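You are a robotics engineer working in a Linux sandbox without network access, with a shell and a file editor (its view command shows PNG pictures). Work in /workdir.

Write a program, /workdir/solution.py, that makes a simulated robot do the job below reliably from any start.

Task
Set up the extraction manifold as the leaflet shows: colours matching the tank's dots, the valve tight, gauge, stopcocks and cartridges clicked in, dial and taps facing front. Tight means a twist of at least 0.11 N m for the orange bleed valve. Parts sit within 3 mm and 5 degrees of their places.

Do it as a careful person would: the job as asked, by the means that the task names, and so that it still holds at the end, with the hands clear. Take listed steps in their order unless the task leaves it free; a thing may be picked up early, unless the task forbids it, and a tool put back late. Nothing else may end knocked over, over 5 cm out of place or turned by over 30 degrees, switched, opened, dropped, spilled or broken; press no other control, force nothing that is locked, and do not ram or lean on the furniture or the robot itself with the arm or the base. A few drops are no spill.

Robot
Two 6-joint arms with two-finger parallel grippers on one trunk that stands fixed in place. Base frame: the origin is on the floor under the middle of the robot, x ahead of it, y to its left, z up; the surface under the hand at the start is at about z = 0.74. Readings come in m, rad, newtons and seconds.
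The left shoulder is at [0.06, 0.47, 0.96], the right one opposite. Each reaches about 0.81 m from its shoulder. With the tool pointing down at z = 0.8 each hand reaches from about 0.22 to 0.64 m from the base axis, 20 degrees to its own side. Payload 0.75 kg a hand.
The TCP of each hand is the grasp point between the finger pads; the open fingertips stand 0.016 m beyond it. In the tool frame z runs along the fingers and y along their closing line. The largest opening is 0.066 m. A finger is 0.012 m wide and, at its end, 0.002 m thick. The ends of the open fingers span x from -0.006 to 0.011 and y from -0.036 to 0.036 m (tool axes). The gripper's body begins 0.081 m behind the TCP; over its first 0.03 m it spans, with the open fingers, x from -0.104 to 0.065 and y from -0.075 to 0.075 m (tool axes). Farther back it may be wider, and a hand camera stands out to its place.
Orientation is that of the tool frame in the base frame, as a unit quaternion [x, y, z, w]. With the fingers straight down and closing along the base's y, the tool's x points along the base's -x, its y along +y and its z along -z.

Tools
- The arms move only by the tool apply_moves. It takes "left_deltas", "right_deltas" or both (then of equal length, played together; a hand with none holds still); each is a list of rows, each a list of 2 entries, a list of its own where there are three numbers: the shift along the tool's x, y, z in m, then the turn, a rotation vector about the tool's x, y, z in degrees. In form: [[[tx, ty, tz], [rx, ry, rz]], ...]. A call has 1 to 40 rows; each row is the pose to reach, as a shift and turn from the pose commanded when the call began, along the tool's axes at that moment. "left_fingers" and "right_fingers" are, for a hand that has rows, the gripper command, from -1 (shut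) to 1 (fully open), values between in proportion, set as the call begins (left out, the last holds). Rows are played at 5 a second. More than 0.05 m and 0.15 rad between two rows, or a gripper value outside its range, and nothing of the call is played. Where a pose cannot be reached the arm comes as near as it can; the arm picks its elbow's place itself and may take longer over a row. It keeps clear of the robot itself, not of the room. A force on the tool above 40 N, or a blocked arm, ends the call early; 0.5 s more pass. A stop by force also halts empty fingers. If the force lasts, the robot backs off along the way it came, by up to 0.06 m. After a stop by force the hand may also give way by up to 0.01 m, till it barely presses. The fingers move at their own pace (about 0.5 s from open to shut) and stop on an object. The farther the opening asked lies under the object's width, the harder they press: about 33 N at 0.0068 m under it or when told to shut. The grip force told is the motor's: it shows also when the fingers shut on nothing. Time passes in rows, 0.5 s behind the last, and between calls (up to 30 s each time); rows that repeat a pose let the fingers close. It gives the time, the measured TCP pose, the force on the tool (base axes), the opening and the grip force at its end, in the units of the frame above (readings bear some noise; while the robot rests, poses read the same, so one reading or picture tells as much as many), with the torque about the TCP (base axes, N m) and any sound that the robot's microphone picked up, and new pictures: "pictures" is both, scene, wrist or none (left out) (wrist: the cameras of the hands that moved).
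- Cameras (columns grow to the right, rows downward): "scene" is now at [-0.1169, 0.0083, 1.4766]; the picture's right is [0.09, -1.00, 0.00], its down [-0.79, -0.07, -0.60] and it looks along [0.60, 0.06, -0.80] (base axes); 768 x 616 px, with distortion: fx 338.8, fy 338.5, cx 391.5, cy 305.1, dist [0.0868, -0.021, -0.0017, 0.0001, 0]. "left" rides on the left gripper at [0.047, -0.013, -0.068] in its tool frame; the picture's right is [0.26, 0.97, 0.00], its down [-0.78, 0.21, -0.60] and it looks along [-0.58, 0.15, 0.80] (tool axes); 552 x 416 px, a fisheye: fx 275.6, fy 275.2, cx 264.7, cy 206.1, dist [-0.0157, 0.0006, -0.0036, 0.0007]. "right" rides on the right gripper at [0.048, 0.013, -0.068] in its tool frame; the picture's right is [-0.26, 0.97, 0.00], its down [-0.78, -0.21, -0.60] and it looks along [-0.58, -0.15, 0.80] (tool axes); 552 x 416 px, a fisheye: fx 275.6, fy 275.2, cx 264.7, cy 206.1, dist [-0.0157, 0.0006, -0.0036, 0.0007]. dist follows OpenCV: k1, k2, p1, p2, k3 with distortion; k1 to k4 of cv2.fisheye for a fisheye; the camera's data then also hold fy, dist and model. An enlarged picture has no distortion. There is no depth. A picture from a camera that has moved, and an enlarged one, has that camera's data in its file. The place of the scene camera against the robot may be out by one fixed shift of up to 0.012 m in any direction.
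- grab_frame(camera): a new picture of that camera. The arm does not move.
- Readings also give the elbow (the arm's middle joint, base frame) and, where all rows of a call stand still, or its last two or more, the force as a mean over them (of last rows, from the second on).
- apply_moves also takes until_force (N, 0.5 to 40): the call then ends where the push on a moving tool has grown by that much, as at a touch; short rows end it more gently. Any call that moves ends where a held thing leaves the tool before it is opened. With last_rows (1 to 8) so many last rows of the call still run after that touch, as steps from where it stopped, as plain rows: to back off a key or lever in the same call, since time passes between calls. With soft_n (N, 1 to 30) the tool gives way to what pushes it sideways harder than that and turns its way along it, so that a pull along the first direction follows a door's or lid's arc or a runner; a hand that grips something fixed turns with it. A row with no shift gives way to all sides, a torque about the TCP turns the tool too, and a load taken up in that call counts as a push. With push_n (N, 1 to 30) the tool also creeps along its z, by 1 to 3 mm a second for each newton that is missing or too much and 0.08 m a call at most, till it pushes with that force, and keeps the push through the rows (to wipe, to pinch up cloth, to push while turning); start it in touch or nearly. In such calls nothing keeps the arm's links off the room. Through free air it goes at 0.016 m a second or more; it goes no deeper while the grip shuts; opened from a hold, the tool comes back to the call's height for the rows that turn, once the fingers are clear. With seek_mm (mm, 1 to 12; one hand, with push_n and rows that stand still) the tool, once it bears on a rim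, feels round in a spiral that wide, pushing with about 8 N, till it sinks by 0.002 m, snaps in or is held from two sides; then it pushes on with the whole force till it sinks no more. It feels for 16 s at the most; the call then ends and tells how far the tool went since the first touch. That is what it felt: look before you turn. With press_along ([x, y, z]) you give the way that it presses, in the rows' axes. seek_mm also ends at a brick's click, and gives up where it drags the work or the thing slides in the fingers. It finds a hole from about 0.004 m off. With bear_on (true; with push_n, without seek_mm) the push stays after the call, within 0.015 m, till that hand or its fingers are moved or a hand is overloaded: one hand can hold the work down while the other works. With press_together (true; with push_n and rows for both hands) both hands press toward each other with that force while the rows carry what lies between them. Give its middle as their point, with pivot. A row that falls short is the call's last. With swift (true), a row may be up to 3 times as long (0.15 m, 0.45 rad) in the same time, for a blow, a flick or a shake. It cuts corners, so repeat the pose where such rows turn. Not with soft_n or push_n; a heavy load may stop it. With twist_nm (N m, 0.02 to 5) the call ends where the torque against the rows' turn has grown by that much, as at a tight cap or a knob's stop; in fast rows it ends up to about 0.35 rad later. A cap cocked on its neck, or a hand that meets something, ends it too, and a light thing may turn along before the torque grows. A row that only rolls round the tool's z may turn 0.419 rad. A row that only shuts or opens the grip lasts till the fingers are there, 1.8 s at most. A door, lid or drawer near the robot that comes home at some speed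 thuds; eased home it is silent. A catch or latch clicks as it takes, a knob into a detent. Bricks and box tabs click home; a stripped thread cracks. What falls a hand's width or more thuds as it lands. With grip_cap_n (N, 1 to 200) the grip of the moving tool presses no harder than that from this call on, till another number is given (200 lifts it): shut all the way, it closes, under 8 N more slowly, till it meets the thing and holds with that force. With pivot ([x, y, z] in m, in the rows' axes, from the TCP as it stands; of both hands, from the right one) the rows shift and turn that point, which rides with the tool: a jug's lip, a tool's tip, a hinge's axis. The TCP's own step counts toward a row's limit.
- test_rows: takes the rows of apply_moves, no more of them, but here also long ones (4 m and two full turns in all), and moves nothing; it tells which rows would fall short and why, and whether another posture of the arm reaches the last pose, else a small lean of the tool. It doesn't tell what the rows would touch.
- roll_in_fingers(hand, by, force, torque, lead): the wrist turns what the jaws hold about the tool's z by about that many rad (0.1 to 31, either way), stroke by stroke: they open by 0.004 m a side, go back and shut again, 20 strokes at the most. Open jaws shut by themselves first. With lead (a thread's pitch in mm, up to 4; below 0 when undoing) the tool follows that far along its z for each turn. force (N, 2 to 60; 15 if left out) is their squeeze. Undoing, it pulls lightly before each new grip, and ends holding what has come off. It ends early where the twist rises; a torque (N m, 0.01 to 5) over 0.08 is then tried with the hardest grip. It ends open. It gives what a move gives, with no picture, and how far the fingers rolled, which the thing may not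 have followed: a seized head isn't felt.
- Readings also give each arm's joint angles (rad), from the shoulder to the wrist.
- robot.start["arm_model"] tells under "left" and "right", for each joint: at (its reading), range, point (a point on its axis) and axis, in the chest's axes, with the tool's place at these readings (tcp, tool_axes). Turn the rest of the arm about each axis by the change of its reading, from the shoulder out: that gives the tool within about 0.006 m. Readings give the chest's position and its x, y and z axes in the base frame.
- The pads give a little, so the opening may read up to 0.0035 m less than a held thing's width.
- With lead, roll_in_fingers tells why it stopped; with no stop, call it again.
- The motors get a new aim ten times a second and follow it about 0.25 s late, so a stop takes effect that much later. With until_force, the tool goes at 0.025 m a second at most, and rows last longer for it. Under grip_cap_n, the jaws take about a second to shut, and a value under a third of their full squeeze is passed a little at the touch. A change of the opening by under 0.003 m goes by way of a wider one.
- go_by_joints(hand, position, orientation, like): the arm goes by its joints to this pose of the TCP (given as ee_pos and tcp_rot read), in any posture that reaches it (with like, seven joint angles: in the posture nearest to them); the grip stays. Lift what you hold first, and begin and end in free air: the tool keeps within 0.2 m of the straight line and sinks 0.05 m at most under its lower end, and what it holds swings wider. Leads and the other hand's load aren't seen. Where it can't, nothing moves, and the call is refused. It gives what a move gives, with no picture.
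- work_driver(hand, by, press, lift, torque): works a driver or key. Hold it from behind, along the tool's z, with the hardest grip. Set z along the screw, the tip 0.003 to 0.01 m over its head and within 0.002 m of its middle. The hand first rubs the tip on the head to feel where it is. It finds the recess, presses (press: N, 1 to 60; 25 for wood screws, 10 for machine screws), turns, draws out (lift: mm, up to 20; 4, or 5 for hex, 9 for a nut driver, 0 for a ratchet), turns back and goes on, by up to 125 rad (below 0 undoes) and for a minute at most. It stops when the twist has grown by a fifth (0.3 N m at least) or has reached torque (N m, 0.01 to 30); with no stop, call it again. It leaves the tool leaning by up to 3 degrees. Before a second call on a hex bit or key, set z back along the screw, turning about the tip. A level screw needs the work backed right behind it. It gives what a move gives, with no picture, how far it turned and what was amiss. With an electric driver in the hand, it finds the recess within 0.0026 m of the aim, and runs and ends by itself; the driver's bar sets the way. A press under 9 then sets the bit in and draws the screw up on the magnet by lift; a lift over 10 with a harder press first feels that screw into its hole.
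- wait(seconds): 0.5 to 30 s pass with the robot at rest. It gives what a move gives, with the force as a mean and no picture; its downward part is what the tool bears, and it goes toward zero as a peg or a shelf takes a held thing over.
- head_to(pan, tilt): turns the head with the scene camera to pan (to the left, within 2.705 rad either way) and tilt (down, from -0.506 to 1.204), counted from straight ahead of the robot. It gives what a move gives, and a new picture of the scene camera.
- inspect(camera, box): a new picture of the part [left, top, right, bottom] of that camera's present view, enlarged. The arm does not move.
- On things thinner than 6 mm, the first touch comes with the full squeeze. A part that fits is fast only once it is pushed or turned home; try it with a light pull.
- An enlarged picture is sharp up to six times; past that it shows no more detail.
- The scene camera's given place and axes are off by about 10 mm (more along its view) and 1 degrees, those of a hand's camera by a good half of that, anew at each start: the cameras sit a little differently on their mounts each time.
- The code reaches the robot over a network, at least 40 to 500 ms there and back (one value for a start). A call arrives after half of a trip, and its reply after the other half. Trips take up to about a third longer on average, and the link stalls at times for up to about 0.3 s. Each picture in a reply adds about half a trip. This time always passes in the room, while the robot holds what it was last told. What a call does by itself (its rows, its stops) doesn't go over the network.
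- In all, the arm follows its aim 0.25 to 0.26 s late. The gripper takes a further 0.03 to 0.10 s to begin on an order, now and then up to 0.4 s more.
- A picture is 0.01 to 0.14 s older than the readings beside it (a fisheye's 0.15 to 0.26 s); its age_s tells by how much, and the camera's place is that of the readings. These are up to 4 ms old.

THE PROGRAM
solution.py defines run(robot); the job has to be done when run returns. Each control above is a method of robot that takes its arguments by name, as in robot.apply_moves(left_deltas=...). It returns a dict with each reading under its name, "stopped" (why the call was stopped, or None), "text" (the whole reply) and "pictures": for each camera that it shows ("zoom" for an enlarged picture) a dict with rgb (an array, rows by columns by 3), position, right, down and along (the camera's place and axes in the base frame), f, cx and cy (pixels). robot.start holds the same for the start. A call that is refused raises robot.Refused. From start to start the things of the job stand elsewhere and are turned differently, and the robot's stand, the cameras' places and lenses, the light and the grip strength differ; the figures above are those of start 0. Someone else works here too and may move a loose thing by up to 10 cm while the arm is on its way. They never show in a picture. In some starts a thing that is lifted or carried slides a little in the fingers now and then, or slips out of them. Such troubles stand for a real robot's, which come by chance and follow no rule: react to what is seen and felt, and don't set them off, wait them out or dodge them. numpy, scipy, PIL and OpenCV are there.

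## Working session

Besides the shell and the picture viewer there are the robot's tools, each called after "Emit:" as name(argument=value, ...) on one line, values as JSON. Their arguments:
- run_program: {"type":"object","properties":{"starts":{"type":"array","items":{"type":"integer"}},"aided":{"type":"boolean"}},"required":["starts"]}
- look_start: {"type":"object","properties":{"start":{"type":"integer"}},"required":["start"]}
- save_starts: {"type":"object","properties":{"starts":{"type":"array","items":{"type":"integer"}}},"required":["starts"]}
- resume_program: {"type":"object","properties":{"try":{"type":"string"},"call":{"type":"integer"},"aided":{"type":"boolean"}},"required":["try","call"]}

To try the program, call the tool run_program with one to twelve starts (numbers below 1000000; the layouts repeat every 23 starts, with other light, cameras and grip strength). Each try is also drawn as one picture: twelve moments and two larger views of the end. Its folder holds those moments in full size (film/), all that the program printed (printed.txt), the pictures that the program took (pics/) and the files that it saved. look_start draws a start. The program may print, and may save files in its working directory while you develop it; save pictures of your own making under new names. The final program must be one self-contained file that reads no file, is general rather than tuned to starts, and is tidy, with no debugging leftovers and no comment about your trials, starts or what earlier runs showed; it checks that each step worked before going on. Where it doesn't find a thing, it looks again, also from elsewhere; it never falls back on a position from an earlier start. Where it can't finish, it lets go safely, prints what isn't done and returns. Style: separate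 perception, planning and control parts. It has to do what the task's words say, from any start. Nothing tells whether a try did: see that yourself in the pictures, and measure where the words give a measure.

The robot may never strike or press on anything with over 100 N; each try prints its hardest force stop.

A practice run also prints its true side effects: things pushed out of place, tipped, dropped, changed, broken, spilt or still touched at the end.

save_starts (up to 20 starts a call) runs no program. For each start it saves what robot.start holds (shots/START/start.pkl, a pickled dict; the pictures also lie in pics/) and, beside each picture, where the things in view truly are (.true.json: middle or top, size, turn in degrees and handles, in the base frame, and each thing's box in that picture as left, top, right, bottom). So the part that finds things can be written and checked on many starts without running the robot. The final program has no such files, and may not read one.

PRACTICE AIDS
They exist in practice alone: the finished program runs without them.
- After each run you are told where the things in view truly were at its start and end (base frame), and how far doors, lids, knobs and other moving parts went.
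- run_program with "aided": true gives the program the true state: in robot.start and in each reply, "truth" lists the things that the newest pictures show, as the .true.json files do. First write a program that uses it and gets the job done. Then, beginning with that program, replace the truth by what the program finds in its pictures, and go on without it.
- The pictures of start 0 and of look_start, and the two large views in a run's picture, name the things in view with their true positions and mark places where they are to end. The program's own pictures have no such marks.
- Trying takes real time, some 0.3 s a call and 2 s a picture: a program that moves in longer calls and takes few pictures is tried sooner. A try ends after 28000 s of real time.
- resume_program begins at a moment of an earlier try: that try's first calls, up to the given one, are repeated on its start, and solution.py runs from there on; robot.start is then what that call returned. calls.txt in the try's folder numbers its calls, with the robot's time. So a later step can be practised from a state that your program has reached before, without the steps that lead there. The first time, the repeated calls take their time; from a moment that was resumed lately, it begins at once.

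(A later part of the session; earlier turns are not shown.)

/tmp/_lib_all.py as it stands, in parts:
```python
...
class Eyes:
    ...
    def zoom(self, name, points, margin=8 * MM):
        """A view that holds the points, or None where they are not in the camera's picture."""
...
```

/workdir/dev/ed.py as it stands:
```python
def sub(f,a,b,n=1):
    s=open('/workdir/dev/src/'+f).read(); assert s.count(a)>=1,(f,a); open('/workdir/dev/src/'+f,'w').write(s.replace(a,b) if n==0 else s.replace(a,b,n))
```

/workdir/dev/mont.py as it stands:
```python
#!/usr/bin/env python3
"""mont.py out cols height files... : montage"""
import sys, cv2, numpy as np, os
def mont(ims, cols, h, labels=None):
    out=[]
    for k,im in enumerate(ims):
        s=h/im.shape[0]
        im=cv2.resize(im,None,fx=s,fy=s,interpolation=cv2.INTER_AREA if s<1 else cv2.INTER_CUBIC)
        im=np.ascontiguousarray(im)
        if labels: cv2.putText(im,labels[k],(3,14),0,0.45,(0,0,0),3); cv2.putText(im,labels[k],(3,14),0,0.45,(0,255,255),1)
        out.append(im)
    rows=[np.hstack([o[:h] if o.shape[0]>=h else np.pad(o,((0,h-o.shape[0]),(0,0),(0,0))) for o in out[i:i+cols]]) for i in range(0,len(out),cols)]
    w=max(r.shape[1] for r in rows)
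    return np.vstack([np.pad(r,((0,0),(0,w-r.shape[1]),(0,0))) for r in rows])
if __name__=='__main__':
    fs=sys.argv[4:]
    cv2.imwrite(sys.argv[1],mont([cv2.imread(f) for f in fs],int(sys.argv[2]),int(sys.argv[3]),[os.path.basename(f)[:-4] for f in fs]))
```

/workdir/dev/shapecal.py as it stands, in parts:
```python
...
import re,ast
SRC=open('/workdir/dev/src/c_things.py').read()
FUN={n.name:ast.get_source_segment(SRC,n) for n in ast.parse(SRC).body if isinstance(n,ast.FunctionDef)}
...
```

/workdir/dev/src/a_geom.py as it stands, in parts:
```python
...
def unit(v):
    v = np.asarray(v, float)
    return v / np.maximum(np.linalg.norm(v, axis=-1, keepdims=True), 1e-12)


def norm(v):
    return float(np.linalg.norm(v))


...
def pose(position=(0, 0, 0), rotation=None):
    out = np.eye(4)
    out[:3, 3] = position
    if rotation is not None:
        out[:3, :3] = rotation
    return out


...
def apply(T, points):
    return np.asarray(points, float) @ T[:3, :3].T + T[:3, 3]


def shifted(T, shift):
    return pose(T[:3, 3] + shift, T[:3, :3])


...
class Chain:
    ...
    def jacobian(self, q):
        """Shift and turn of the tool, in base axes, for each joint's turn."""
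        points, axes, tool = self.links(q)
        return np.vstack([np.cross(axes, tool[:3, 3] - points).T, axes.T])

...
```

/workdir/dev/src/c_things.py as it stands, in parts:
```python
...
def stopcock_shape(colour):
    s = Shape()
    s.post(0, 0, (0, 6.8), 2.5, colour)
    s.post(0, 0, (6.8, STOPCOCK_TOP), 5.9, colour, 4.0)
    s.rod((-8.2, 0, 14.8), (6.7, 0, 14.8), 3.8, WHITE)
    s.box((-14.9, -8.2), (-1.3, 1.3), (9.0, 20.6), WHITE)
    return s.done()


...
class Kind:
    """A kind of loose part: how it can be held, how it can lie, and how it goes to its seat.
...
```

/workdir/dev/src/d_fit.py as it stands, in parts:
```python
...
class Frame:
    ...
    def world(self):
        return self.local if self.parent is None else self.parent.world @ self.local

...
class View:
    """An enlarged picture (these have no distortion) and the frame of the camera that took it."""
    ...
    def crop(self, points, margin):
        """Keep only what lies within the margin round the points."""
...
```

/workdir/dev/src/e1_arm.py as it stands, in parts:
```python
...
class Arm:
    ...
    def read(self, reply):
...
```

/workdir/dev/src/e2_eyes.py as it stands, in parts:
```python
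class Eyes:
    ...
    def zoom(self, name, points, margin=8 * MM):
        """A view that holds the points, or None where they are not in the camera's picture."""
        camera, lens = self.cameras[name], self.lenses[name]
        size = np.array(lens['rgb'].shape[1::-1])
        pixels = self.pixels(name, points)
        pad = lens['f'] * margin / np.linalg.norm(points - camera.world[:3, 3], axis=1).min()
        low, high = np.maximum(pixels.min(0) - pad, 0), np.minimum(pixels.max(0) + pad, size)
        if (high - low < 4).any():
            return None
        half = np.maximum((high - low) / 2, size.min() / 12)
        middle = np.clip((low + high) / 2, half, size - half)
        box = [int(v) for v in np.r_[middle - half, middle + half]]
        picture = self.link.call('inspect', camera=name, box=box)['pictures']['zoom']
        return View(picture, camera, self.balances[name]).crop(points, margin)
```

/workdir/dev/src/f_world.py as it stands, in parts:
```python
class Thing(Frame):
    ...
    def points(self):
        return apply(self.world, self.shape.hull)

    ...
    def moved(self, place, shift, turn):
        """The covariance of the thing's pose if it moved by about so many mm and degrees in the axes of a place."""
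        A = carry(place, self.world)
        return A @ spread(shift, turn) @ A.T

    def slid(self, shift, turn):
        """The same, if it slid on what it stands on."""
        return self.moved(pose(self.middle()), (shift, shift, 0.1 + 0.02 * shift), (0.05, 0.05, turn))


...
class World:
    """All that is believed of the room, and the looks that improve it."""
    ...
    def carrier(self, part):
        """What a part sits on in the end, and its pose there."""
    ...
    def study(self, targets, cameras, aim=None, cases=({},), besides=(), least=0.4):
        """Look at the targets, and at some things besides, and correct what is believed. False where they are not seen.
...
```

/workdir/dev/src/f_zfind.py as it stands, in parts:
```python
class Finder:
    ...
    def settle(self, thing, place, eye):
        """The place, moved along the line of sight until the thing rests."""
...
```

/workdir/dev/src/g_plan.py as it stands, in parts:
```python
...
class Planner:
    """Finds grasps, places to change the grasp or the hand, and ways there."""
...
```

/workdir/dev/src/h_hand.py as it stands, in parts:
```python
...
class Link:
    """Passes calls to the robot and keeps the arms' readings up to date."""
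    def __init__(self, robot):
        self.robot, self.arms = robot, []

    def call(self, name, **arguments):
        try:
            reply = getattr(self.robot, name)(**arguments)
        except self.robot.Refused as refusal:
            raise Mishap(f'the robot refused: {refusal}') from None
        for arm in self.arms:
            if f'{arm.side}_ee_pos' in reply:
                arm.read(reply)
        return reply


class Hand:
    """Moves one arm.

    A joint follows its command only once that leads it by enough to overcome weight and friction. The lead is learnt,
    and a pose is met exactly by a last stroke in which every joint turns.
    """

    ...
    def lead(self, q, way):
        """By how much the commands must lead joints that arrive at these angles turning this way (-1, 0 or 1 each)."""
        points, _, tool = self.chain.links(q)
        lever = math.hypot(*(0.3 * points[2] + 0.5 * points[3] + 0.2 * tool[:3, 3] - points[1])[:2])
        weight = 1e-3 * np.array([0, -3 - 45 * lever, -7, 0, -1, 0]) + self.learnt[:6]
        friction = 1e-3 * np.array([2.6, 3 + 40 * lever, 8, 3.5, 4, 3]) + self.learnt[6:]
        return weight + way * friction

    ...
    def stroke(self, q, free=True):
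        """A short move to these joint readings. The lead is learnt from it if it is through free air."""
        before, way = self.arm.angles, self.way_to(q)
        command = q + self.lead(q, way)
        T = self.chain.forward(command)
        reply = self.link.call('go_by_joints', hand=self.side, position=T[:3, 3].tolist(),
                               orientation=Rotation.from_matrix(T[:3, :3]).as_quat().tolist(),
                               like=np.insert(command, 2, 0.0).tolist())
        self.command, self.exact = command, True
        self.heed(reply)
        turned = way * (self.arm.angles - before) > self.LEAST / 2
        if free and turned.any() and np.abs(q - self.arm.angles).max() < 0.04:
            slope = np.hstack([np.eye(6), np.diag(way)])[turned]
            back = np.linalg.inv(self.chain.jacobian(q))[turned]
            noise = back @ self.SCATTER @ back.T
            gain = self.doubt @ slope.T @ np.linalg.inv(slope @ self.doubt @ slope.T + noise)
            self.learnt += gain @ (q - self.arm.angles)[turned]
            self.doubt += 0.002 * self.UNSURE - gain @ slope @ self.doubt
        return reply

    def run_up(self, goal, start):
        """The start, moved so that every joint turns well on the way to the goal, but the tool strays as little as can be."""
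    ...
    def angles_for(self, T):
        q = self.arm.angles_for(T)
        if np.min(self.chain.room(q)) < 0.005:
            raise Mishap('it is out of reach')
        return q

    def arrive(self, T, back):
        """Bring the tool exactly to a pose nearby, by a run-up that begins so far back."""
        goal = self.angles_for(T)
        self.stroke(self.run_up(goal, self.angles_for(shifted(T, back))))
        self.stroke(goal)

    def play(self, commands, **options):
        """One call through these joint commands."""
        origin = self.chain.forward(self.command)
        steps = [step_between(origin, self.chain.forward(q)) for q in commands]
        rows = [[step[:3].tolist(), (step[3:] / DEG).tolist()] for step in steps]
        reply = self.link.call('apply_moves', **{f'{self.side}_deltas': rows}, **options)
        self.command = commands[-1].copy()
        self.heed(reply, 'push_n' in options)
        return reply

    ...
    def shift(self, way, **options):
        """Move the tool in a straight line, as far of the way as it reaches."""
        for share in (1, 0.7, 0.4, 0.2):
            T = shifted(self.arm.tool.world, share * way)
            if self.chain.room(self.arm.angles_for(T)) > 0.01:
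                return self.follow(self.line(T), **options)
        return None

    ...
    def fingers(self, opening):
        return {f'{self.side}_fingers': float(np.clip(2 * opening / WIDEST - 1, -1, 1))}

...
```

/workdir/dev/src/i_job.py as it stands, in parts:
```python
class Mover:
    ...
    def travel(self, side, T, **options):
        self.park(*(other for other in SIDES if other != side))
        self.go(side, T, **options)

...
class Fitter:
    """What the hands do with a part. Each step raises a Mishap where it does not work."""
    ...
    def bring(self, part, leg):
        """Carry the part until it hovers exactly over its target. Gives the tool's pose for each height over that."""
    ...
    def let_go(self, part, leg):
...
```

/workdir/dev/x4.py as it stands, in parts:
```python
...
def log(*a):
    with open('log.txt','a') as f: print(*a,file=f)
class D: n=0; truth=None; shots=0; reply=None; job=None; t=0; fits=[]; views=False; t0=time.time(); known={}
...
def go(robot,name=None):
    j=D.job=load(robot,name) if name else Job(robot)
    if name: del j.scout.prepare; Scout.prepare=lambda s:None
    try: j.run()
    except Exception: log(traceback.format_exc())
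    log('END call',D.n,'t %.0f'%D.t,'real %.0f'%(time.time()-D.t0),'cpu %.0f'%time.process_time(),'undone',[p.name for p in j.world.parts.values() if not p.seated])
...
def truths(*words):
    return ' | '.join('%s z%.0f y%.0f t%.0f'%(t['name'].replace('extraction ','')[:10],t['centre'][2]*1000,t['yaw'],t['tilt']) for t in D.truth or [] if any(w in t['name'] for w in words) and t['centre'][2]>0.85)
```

```bash
cd /workdir; python dev/mont.py /tmp/m.png 4 640 runs/039_start6/v122_*.jpg runs/039_start6/v123_*.jpg runs/039_start6/v125_*.jpg runs/039_start6/v136_*.jpg
```

```text
(no output)
```

View /tmp/m.png

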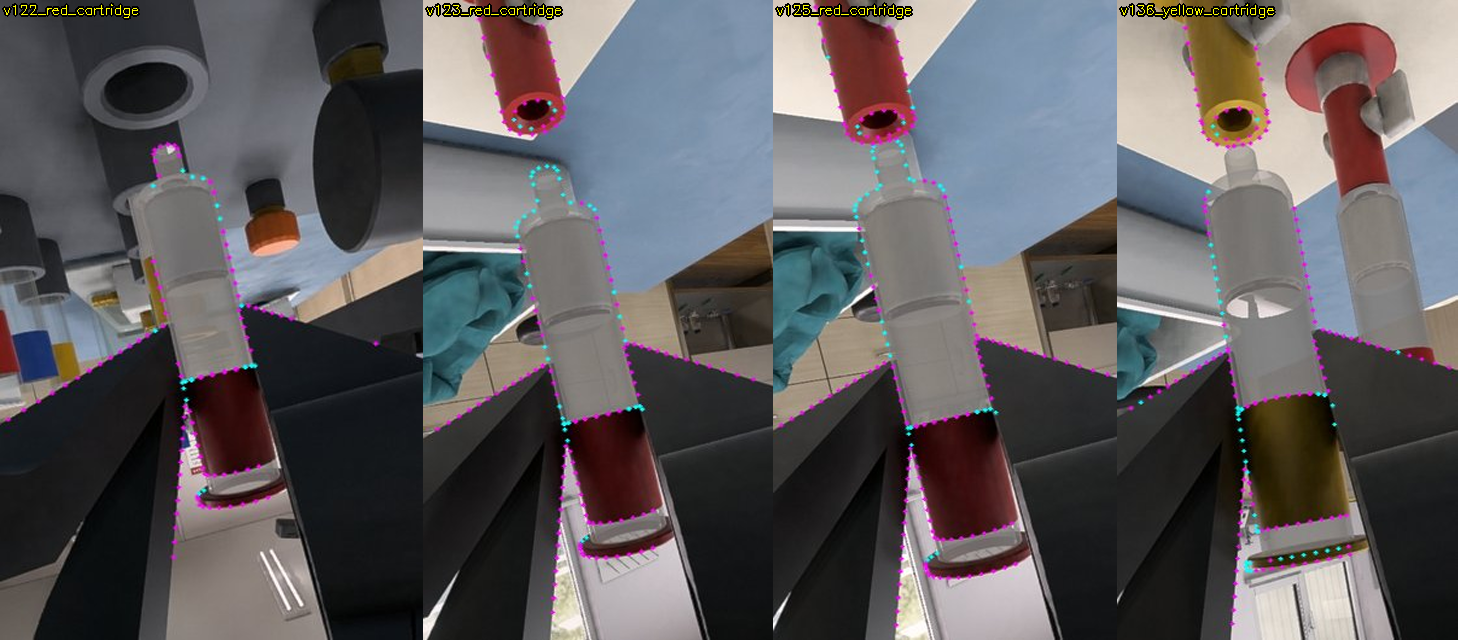

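```bash
cd /workdir; for d in runs/033_* runs/034_* runs/035_*; do echo $d; grep -E 'heard|^PLAN.*(stopcock|cartridge)|^SEATED.*(stopcock|cartridge)' $d/log.txt | sed -E "s/   call ([0-9]+) (apply_moves|go_by_joints).*heard: ([a-z, ]+).*/\1\2:\3/; s/apply_moves/a/; s/go_by_joints/g/; s/^PLAN call [0-9]+ ([a-z])[a-z]+ ([a-z])[a-z]+ .*/P\1\2/; s/^SEATED call ([0-9]+) t [0-9]+ real [0-9]+ ([a-z])[a-z]+ ([a-z])[a-z]+ .*, 0\.([0-9]+)\] ([-0-9.]+).*/[S\2\3 \4 \5]/" | tr '\n' ' '; echo; done
```

```text
runs/033_start0
345a:snap Pys 578a:snap [Sys 879 -89.0] Pgs 600a:snap [Sgs 879 -94.0] Pbs 627a:snap [Sbs 879 -90.0] Prs Prs 669a:snap [Srs 879 -90.0] Prc 694a:snap, pop 696a:pop [Src 923 -134.0] Pyc 718a:snap [Syc 923 -167.0] Pgc Pgc 758a:snap, pop [Sgc 923 -79.0] Pbc Pbc 787a:pop, snap [Sbc 923 118.0] 
runs/033_start11
79a:thud 439a:snap Prs 701a:snap [Srs 879 -87.0] Pgs 723a:snap [Sgs 879 -86.0] Pys 751a:snap [Sys 879 -86.0] Pbs 777a:snap [Sbs 879 -86.0] Prc 805a:snap, pop [Src 923 -122.0] Pyc 829a:snap, pop [Syc 924 -140.0] Pgc Pgc 865a:snap, pop [Sgc 924 -128.0] Pbc 889a:snap, pop [Sbc 923 -89.0] 
runs/033_start2
212a:snap Pbs 503a:snap [Sbs 879 -89.0] Pgs 528a:snap [Sgs 879 -89.0] Pys Pys 576a:snap [Sys 879 -90.0] Prs Prs 622a:snap [Srs 879 -90.0] Pgc 645a:pop, snap [Sgc 923 -29.0] Pbc 669a:pop, snap [Sbc 923 -13.0] Pyc Pyc 722a:pop, snap [Syc 923 -47.0] Prc Prc 774a:snap, pop [Src 923 -96.0] 
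runs/033_start4
243a:snap Pys 486a:snap [Sys 879 -89.0] Pgs 512a:snap [Sgs 879 -90.0] Pbs 534a:snap [Sbs 879 -89.0] Prs Prs 593a:snap [Srs 879 -89.0] Prc 620a:snap, pop [Src 923 -112.0] Pyc 642g:pop 644a:snap [Syc 923 -144.0] Pgc Pgc Pgc 707a:snap, pop [Sgc 923 -94.0] Pbc 735a:pop, snap [Sbc 923 125.0] 
runs/033_start5
281a:snap Prs 522a:snap [Srs 879 -90.0] Pys 544a:snap [Sys 879 -92.0] Pgs 566a:snap [Sgs 879 -90.0] Pbs Pbs Pbs 605a:snap Pbs Pbs 618g:pop Pbs 628a:snap 629g:pop 630g:snap Pbs 640g:pop Pbs 650a:snap 651g:pop Pbs 661a:snap 662g:pop 663g:snap [Sbs 879 -89.0] Prc 684a:snap, pop [Src 924 -136.0] Pyc 706a:snap, pop [Syc 923 -125.0] Pgc 728a:snap, pop [Sgc 923 -160.0] Pbc 752a:snap, pop [Sbc 923 -58.0] 
runs/033_start8
224a:snap Pys Pys Pys PLAN yellow stopcock none Prs 698a:thud Prs 737a:snap [Srs 879 -91.0] Pgs 764a:snap [Sgs 879 -90.0] Pbs 788a:snap [Sbs 879 -90.0] Pys Pys Pys Pys PLAN yellow stopcock none PLAN yellow stopcock none PLAN yellow stopcock none PLAN yellow stopcock none 
runs/034_start11

runs/035_start0
Prc 692g:pop 697g:snap [Src 923 -138.0] Pyc 724g:pop 728g:snap [Syc 923 -167.0] Pgc 755g:snap, pop [Sgc 923 -111.0] Pbc Pbc Pbc 786g:snap, pop [Sbc 923 116.0] 
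```

```bash
cd /workdir
PYTHONPATH=dev python - <<'EOF'
from ed import sub
sub('h_hand.py','''        self.robot, self.arms = robot, []
''','''        self.robot, self.arms, self.moved = robot, [], False
''')
sub('h_hand.py','''                arm.read(reply)
        return reply
''','''                arm.read(reply)
        self.moved = name not in ('wait', 'inspect')
        return reply

    def picture(self, camera, box):
        """A picture is older than the readings, so the robot rests before it is taken."""
        if self.moved:
            self.call('wait', seconds=0.5)
        return self.call('inspect', camera=camera, box=box)['pictures']['zoom']
''')
sub('e2_eyes.py','''        picture = self.link.call('inspect', camera=name, box=box)['pictures']['zoom']
        return View(picture, camera, self.balances[name]).crop(points, margin)''','''        return View(self.link.picture(name, box), camera, self.balances[name]).crop(points, margin)''')
sub('c_things.py',"5.9, colour, 4.0)","5.9, colour, 3.3)")
EOF
grep -n "def jacobian" -A14 dev/src/a_geom.py; cat dev/ed.py
```

```text
157:    def jacobian(self, q):
158-        """Shift and turn of the tool, in base axes, for each joint's turn."""
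159-        points, axes, tool = self.links(q)
160-        return np.vstack([np.cross(axes, tool[:3, 3] - points).T, axes.T])
161-
162-    def inverse(self, T):
163-        """Joint angles for a tool pose, or for a stack of them, with the elbow up; NaN where it is out of reach."""
164-        w = T[..., :3, 3] - self.HAND * T[..., :3, 2] - self.shoulder
165-        upper, lean = math.hypot(self.UPPER[0], self.UPPER[2]), math.atan2(self.UPPER[0], self.UPPER[2])
166-        c = ((w * w).sum(-1) - upper ** 2 - self.FORE ** 2) / (2 * upper * self.FORE)
167-        bend = np.arccos(np.where(np.abs(c) < 1, c, np.nan))
168-        heading = np.arctan2(w[..., 1], w[..., 0])
169-        rise = (np.arctan2(w[..., 2], np.hypot(w[..., 0], w[..., 1]))
170-                + np.arctan2(self.FORE * np.sin(bend), upper + self.FORE * c))
171-        dip = bend - rise
def sub(f,a,b,n=1):
    s=open('/workdir/dev/src/'+f).read(); assert s.count(a)>=1,(f,a); open('/workdir/dev/src/'+f,'w').write(s.replace(a,b) if n==0 else s.replace(a,b,n))
```

```bash
cd /workdir; cat > dev/e5.py <<'EOF'
from x4 import *
old=Fitter.place
Job.ORDER=('lid','stopcock','cartridge')
Fitter.HOVER=4*MM
st=World.study
World.study=lambda s,*a,**k: st(s,*a,**{**k,'least':0.3})
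lg=Planner.leg
def leg(s,part):
    if part.kind.name=='cartridge':
        h=np.array([apply(g,FINGERTIP-EZ*Kind.DEPTH)[2] for g in part.kind.grasps])/MM
        part.kind.costs=np.where(h>35,0,9.)
    return lg(s,part)
Planner.leg=leg
class S: n=0; settle=[]; repair=True; mode=lambda n:n%2
lc=Link.call
def call(s,name,**k):
    before=[a.tool.world[:3,3].copy() for a in s.arms]; r=lc(s,name,**k)
    if name=='wait': S.settle.append(max(norm(a.tool.world[:3,3]-b) for a,b in zip(s.arms,before))/MM)
    return r
Link.call=call
def grip(s,opening,**o):
    q=s.arm.angles; return s.play([q+s.lead(q,0)]*3,**s.fingers(opening),**o)
Hand.grip=grip
KP=np.array([43,265,227,10,37,10.])
def place(s,part,leg):
    if not leg.final or part.kind.name!='cartridge': return old(s,part,leg)
    w=s.world; hand=s.hands[leg.side]; a=hand.arm; k=part.name.split()[0]; cock=w.carrier(part)[0]
    tool_at=s.bring(part,leg); S.T0=tool_at(0); out=[]; S.n+=1
    hd=unit((S.T0[:3,3]-a.chain.shoulder)*[1,1,0]); RH=np.array([hd,np.cross(EZ,hd),EZ])
    def say(tag,r):
        h=re.findall('heard: (.*)',r['text']); out.append('%s %s%s'%(tag,(RH@(a.tool.world-S.T0)[:3,3]/MM).round(1),' '+h[0].upper() if h else '')); return h[0] if h else ''
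    def show():
        w.eyes.zoom(leg.side,np.vstack([cock.points(),part.points()]),5*MM)
        log('   C',' | '.join(out),'=>',truths(k).replace(k,'')); out.clear()
    say('hover',D.reply)
    say('down',hand.stroke(hand.angles_for(tool_at(6*MM)),free=False)); show()
    G=a.tool.world.copy()
    say('open',hand.grip(leg.width+3*MM))
    s.let_go(part,leg); show()
    R=G[:3,:3]; tips=np.array([[-1.5,0,16],[8.5,0,16]])*MM; c=tips[np.argmin(tips@R[2])]
    top=apply(part.world,EZ*72*MM); T=pose(top-R@c,R)
    s.mover.travel(leg.side,shifted(T,EZ*15*MM),**hand.fingers(15*MM))
    w.study([part],[leg.side],cases=[{part:part.slid(0.3,1)}])
    top=apply(part.world,EZ*72*MM); T=pose(top-R@c,R); S.T0=T
    q0=hand.angles_for(T); J=a.chain.jacobian(q0); Jt=J[:3]+np.cross(J[3:].T,R@c).T
    d=-Jt[2]/KP; d/=-(Jt@d)[2]
    out.append('dir %s'%(RH@Jt@d).round(2))
    hand.stroke(hand.run_up(q0-d*2.5*MM,q0-d*14*MM)); hand.stroke(q0-d*2.5*MM)
    def tip(): return apply(a.tool.world,c)-top
    def say2(tag,r):
        h=re.findall('heard: (.*)',r['text']); out.append('%s %s%s'%(tag,(RH@tip()/MM).round(1),' '+h[0].upper() if h else '')); return h[0] if h else ''
    say2('over',D.reply)
    for dd in ((0.5,1.5,2.5,3.5,5,7,9) if S.mode(S.n) else (2.5,4.5,6.5,9)):
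        if 'snap' in say2('s%.1f'%dd,hand.stroke(q0+d*dd*MM,free=False)): break
    show()
    say('off',hand.stroke(q0-d*10*MM,free=False)); hand.shift(EZ*10*MM-R[:,2]*20*MM); show()
    part.fast=True
    w.study([part],[leg.side,'scene'],cases=[{part:part.moved(part.world,2,3)}])
    if S.n==4:
        log('settle',np.percentile(S.settle,[50,90,99,100]).round(2))
    if S.n==4 and S.repair:
        log('REPAIR TEST'); S.T0=G=part.world@leg.grasp
        s.mover.travel(leg.side,shifted(G,-R[:,2]*35*MM),**hand.fingers(28*MM))
        hand.arrive(G,-R[:,2]*35*MM); say('at',D.reply); say('grip',hand.grip(0)); show()
        foot=pose(apply(cock.world,EZ*3*MM))
        for ang in (4,8,12,16):
            say('tilt%d'%ang,hand.stroke(hand.angles_for(shifted(foot@pose(rotation=rot(hd*ang*DEG))@inv(foot)@G,-EZ*MM)),free=False)); show()
        say('back',hand.stroke(hand.angles_for(shifted(G,EZ*2*MM)),free=False)); show()
        say('up',hand.stroke(hand.angles_for(shifted(G,EZ*9*MM)),free=False)); show()
        say('down',hand.stroke(hand.angles_for(shifted(G,EZ*4*MM)),free=False))
        say('open',hand.grip(28*MM)); hand.shift(-R[:,2]*35*MM); show()
Fitter.place=place
EOF
cat > solution.py <<'EOF'
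import sys; sys.path.insert(0,'/workdir/dev')
from e5 import *
def run(robot):
    go(robot)
EOF
```

```text
(no output)
```

Emit:
run_program(starts=[3,6], aided=true)

```text
start 3: the program ran to its end; ended at 467 s after 430 calls; force stops 0; side effects: none; picture: runs/040_start3/film.png
truly, at the start (base frame, m): white tube rack middle [0.323, 0.237, 0.794], turned 58.0 degrees; cream manifold lid middle [0.528, 0.265, 0.772], turned -89.0 degrees; red collection tube middle [0.533, -0.447, 0.787], turned -90.0 degrees; yellow collection tube middle [0.533, -0.339, 0.787], turned -90.0 degrees; green collection tube middle [0.533, -0.501, 0.787], turned -90.0 degrees; blue collection tube middle [0.533, -0.393, 0.787], turned -90.0 degrees; red stopcock middle [0.339, -0.386, 0.765], turned -67.0 degrees; red extraction cartridge middle [0.473, -0.501, 0.786], turned -90.0 degrees; yellow stopcock middle [0.354, -0.501, 0.766], turned -90.0 degrees; yellow extraction cartridge middle [0.473, -0.447, 0.786], turned -90.0 degrees; green stopcock middle [0.354, -0.339, 0.766], turned -90.0 degrees; green extraction cartridge middle [0.473, -0.393, 0.786], turned -90.0 degrees; blue stopcock middle [0.354, -0.447, 0.766], turned -90.0 degrees; blue extraction cartridge middle [0.473, -0.339, 0.786], turned -90.0 degrees; vacuum gauge middle [0.414, -0.474, 0.78], turned -90.0 degrees; orange bleed valve middle [0.398, -0.379, 0.765], turned -127.0 degrees
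truly, at the end (base frame, m): white tube rack middle [0.323, 0.237, 0.794], turned 58.0 degrees; cream manifold lid middle [0.486, -0.089, 0.868], turned -90.0 degrees; red collection tube middle [0.533, -0.447, 0.787], turned -90.0 degrees; yellow collection tube middle [0.533, -0.339, 0.787], turned -90.0 degrees; green collection tube middle [0.533, -0.501, 0.787], turned -90.0 degrees; blue collection tube middle [0.533, -0.393, 0.787], turned -90.0 degrees; red stopcock middle [0.482, -0.007, 0.879], turned -88.0 degrees; red extraction cartridge middle [0.486, -0.007, 0.923], turned -147.0 degrees; yellow stopcock middle [0.482, -0.048, 0.878], turned -90.0 degrees; yellow extraction cartridge middle [0.486, -0.048, 0.923], turned -73.0 degrees; green stopcock middle [0.481, -0.13, 0.879], turned -90.0 degrees; green extraction cartridge middle [0.485, -0.13, 0.923], turned -44.0 degrees; blue stopcock middle [0.481, -0.171, 0.88], turned -90.0 degrees; blue extraction cartridge middle [0.485, -0.171, 0.924], turned -49.0 degrees; vacuum gauge middle [0.414, -0.474, 0.78], turned -90.0 degrees; orange bleed valve middle [0.398, -0.379, 0.765], turned -126.0 degrees
Not done: valve, gauge, rack, red tube, yellow tube, green tube, blue tube

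start 6: the program ran to its end; ended at 622 s after 545 calls; force stops 0; side effects: none; picture: runs/040_start6/film.png
truly, at the start (base frame, m): white tube rack middle [0.3, 0.316, 0.793], turned 97.0 degrees; cream manifold lid middle [0.54, 0.455, 0.772], turned 68.0 degrees; red collection tube middle [0.532, -0.299, 0.787], turned -91.0 degrees; yellow collection tube middle [0.535, -0.191, 0.787], turned -91.0 degrees; green collection tube middle [0.531, -0.353, 0.787], turned -91.0 degrees; blue collection tube middle [0.534, -0.245, 0.787], turned -91.0 degrees; red stopcock middle [0.355, -0.24, 0.766], turned -91.0 degrees; red extraction cartridge middle [0.471, -0.351, 0.786], turned -91.0 degrees; yellow stopcock middle [0.352, -0.348, 0.766], turned -91.0 degrees; yellow extraction cartridge middle [0.473, -0.297, 0.786], turned -91.0 degrees; green stopcock middle [0.356, -0.186, 0.766], turned -91.0 degrees; green extraction cartridge middle [0.474, -0.243, 0.786], turned -91.0 degrees; blue stopcock middle [0.352, -0.314, 0.765], turned -20.0 degrees; blue extraction cartridge middle [0.475, -0.189, 0.786], turned -91.0 degrees; vacuum gauge middle [0.413, -0.323, 0.78], turned -91.0 degrees; orange bleed valve middle [0.416, -0.215, 0.765], turned -91.0 degrees
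truly, at the end (base frame, m): white tube rack middle [0.3, 0.316, 0.793], turned 97.0 degrees; cream manifold lid middle [0.485, 0.06, 0.868], turned -90.0 degrees; red collection tube middle [0.533, -0.299, 0.787], turned -91.0 degrees; yellow collection tube middle [0.535, -0.191, 0.787], turned -91.0 degrees; green collection tube middle [0.531, -0.353, 0.787], turned -91.0 degrees; blue collection tube middle [0.534, -0.245, 0.787], turned -91.0 degrees; red stopcock middle [0.481, 0.142, 0.878], turned -90.0 degrees; red extraction cartridge middle [0.485, 0.142, 0.923], turned -151.0 degrees; yellow stopcock middle [0.481, 0.101, 0.879], turned -87.0 degrees; yellow extraction cartridge middle [0.485, 0.101, 0.923], turned -133.0 degrees; green stopcock middle [0.481, 0.019, 0.878], turned -90.0 degrees; green extraction cartridge middle [0.485, 0.019, 0.923], turned -31.0 degrees; blue stopcock middle [0.48, -0.022, 0.88], turned -88.0 degrees; blue extraction cartridge middle [0.484, -0.022, 0.924], turned -75.0 degrees; vacuum gauge middle [0.413, -0.323, 0.78], turned -91.0 degrees; orange bleed valve middle [0.416, -0.215, 0.765], turned -91.0 degrees
red stopcock: it did not stay where it was put
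red stopcock: the fingers did not shut on it
red stopcock: it did not click
Not done: valve, gauge, rack, red tube, yellow tube, green tube, blue tube
```

```bash
cd /workdir; for d in runs/040_*; do echo $d; grep -E '^   C|^PLAN.*cartridge|settle|REPAIR|go_by.*pop|MISHAP|Error' $d/log.txt | cut -c1-260; done | head -120
```

```text
runs/040_start3
PLAN call 212 red cartridge right final h 42 lean 30 pick 30@-255 put 30@48 gap 7.0  0.2s
   C hover [ 0.  -0.4 10.8] | down [-0.3 -0.6  5.3] =>  stopco z879 y-87 t0 |  cartri z927 y-147 t0
   C open [-1.1 -0.3  4.1] =>  stopco z879 y-87 t0 |  cartri z924 y-147 t0
   C dir [-0.35 -0.04 -1.  ] | over [0.5 0.1 2.2] | s0.5 [ 0.   0.3 -0.5] SNAP =>  stopco z879 y-87 t0 |  cartri z923 y-147 t0
   C off [ 2.7 -0.5 10.3] =>  stopco z879 y-87 t0 |  cartri z923 y-147 t0
PLAN call 259 yellow cartridge right final h 42 lean 20 pick 20@30 put 20@46 gap 7.0  0.1s
   C hover [-0.4 -0.3 11. ] | down [ 0.  -0.1  5.1] =>  sto z879 y-89 t0 |  car z929 y-74 t4
   C open [-0.5 -0.4  4.2] =>  sto z879 y-89 t0 |  car z924 y-73 t0
   call 298 go_by_joints ['heard: snap, pop']
   C dir [-0.36 -0.01 -1.  ] | over [0.1 0.4 1.6] | s2.5 [-0.7  1.  -0.1] | s4.5 [-1.2  0.5 -0.8] SNAP, POP =>  sto z878 y-89 t0 |  car z923 y-73 t1
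   C off [ 3.3  0.2 10.3] =>  sto z878 y-90 t0 |  car z923 y-73 t0
PLAN call 306 green cartridge right final h 42 lean 20 pick 20@-15 put 20@31 gap 7.0  0.1s
   C hover [-0.3  0.3  9.4] | down [-0.1 -0.1  3.9] =>  stop z879 y-90 t0 |  cart z926 y-44 t2
   C open [-0.7 -0.3  2.9] =>  stop z879 y-90 t0 |  cart z924 y-44 t0
   C dir [-0.41  0.1  -1.  ] | over [ 0.6 -0.4  2.2] | s0.5 [0.2 0.9 0.5] | s1.5 [0.2 0.8 0.3] | s2.5 [-0.4  0.9 -0.6] SNAP =>  stop z879 y-90 t0 |  cart z923 y-44 t0
   C off [ 4.  -0.7 10. ] =>  stop z879 y-90 t0 |  cart z923 y-44 t0
PLAN call 352 blue cartridge right final h 42 lean 20 pick 20@-0 put 20@46 gap 7.0  0.1s
   C hover [-0.4 -0.1 11.1] | down [ 0.1 -0.9  5.3] =>  stopc z879 y-90 t0 |  cartr z929 y-45 t4
   C open [-0.2 -0.6  4.4] =>  stopc z879 y-90 t0 |  cartr z924 y-49 t0
   call 392 go_by_joints ['heard: snap, pop']
   C dir [-0.47 -0.14 -1.  ] | over [1.  0.6 2.7] | s2.5 [-0.9  0.6 -0.9] SNAP, POP =>  stopc z878 y-90 t0 |  cartr z923 y-49 t1
   C off [3.9 0.6 9.5] =>  stopc z878 y-90 t0 |  cartr z923 y-49 t0
settle [0.58 1.79 2.88 2.91]
REPAIR TEST
   C at [-0.2 -0.2 -0.4] | grip [ 0.7  0.4 -0.6] =>  stopc z879 y-90 t0 |  cartr z923 y-49 t1
   C tilt4 [ 0.5 -5.2  0.1] =>  stopc z879 y-90 t4 |  cartr z923 y-49 t4
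   C tilt8 [  0.3 -10.   -0.6] =>  stopc z879 y-90 t8 |  cartr z923 y-49 t8
   C tilt12 [  0.9 -14.5  -1. ] =>  stopc z880 y-90 t12 |  cartr z923 y-49 t12
   C tilt16 [  0.3 -20.   -2.1] =>  stopc z880 y-91 t16 |  cartr z922 y-50 t16
   C back [0.2 0.4 1.1] =>  stopc z880 y-90 t0 |  cartr z925 y-49 t0
   C up [0.4 0.4 8.8] =>  stopc z890 y-90 t0 |  cartr z935 y-50 t0
   C down [0.5 0.  5. ] | open [0.5 0.5 4.6] =>  stopc z880 y-90 t0 |  cartr z924 y-49 t0
runs/040_start6
MISHAP call 207 red stopcock it did not stay where it was put | let_go < place < place < step
MISHAP call 235 red stopcock the fingers did not shut on it | grasp < take < step
MISHAP call 282 red stopcock it did not click | place < place < step
   call 328 go_by_joints ['heard: pop']
PLAN call 334 red cartridge right final h 43 lean 60 pick 60@-255 put 60@46 gap 7.0  0.1s
   C hover [ 0.1 -0.4 11.4] | down [-0.6  0.5  5. ] =>  stopco z879 y-89 t3 |  cartri z927 y-151 t2
   C open [-1.5  0.   1.7] =>  stopco z878 y-89 t0 |  cartri z924 y-151 t0
   C dir [-0.22  0.01 -1.  ] | over [0.5 0.5 2.6] | s0.5 [-0.1  0.  -0.4] SNAP =>  stopco z878 y-89 t0 |  cartri z923 y-151 t0
   C off [ 2.  -1.2  9.8] =>  stopco z878 y-89 t0 |  cartri z923 y-151 t0
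PLAN call 381 yellow cartridge right final h 42 lean 50 pick 50@90 put 51@48 gap 7.0  0.1s
   C hover [ 0.1  0.  11.1] | down [-0.1  0.5  5.2] =>  sto z879 y-86 t0 |  car z928 y-132 t0
   C open [0.3 0.4 4.8] =>  sto z879 y-86 t0 |  car z924 y-132 t0
   C dir [-0.27  0.02 -1.  ] | over [-0.   0.2  0.7] | s2.5 [-0.4 -0.  -0.3] SNAP =>  sto z879 y-86 t0 |  car z923 y-132 t0
   C off [ 2.7 -0.8 10.3] =>  sto z879 y-86 t0 |  car z923 y-132 t0
PLAN call 427 green cartridge right final h 42 lean 30 pick 30@-15 put 30@45 gap 7.0  0.2s
   C hover [-0.3 -0.3  9.8] | down [-0.4 -0.2  4.8] =>  stop z879 y-89 t0 |  cart z926 y-31 t1
   C open [-0.5 -0.2  3.7] =>  stop z879 y-89 t0 |  cart z924 y-31 t0
   call 463 go_by_joints ['heard: snap, pop']
   C dir [-0.32  0.01 -1.  ] | over [1.5 0.  3. ] | s0.5 [-0.6 -0.2 -0.8] SNAP, POP =>  stop z878 y-89 t0 |  cart z923 y-31 t0
   C off [ 3.3 -0.3 10.9] =>  stop z878 y-89 t0 |  cart z923 y-31 t0
PLAN call 471 blue cartridge right final h 42 lean 20 pick 20@30 put 20@47 gap 7.0  0.1s
   C hover [-0.1  0.2 12.8] | down [0.2 0.  6.9] =>  stopc z879 y-88 t0 |  cartr z928 y-75 t0
   C open [-0.2 -0.5  6.1] =>  stopc z879 y-88 t0 |  cartr z924 y-75 t0
   call 507 go_by_joints ['heard: snap, pop']
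   C dir [-0.3  -0.04 -1.  ] | over [0.2 0.3 2.9] | s2.5 [-0.2  0.3 -0.8] SNAP, POP =>  stopc z879 y-88 t0 |  cartr z923 y-75 t0
   C off [2.1 0.5 8.8] =>  stopc z878 y-88 t0 |  cartr z923 y-75 t0
settle [0.6  1.67 3.74 5.18]
REPAIR TEST
   C at [-0.4 -0.4 -0.7] | grip [ 1.7 -0.4 -0.8] =>  stopc z879 y-88 t0 |  cartr z923 y-75 t0
   C tilt4 [ 0.8 -5.3  0.9] =>  stopc z880 y-88 t4 |  cartr z925 y-75 t4
   C tilt8 [  0.6 -10.1   0.1] =>  stopc z880 y-89 t8 |  cartr z924 y-75 t8
   C tilt12 [  0.7 -15.5  -0.7] =>  stopc z881 y-89 t12 |  cartr z924 y-76 t12
   C tilt16 [  0.9 -20.1  -1.7] =>  stopc z880 y-90 t16 |  cartr z922 y-76 t16
   C back [0.3 0.2 1.5] =>  stopc z881 y-88 t0 |  cartr z925 y-75 t0
   C up [ 0.2 -0.3  9.6] =>  stopc z890 y-89 t0 |  cartr z934 y-75 t0
   C down [-0.  -0.2  4.4] | open [-0.6  0.   5.1] =>  stopc z880 y-88 t0 |  cartr z924 y-75 t0
```

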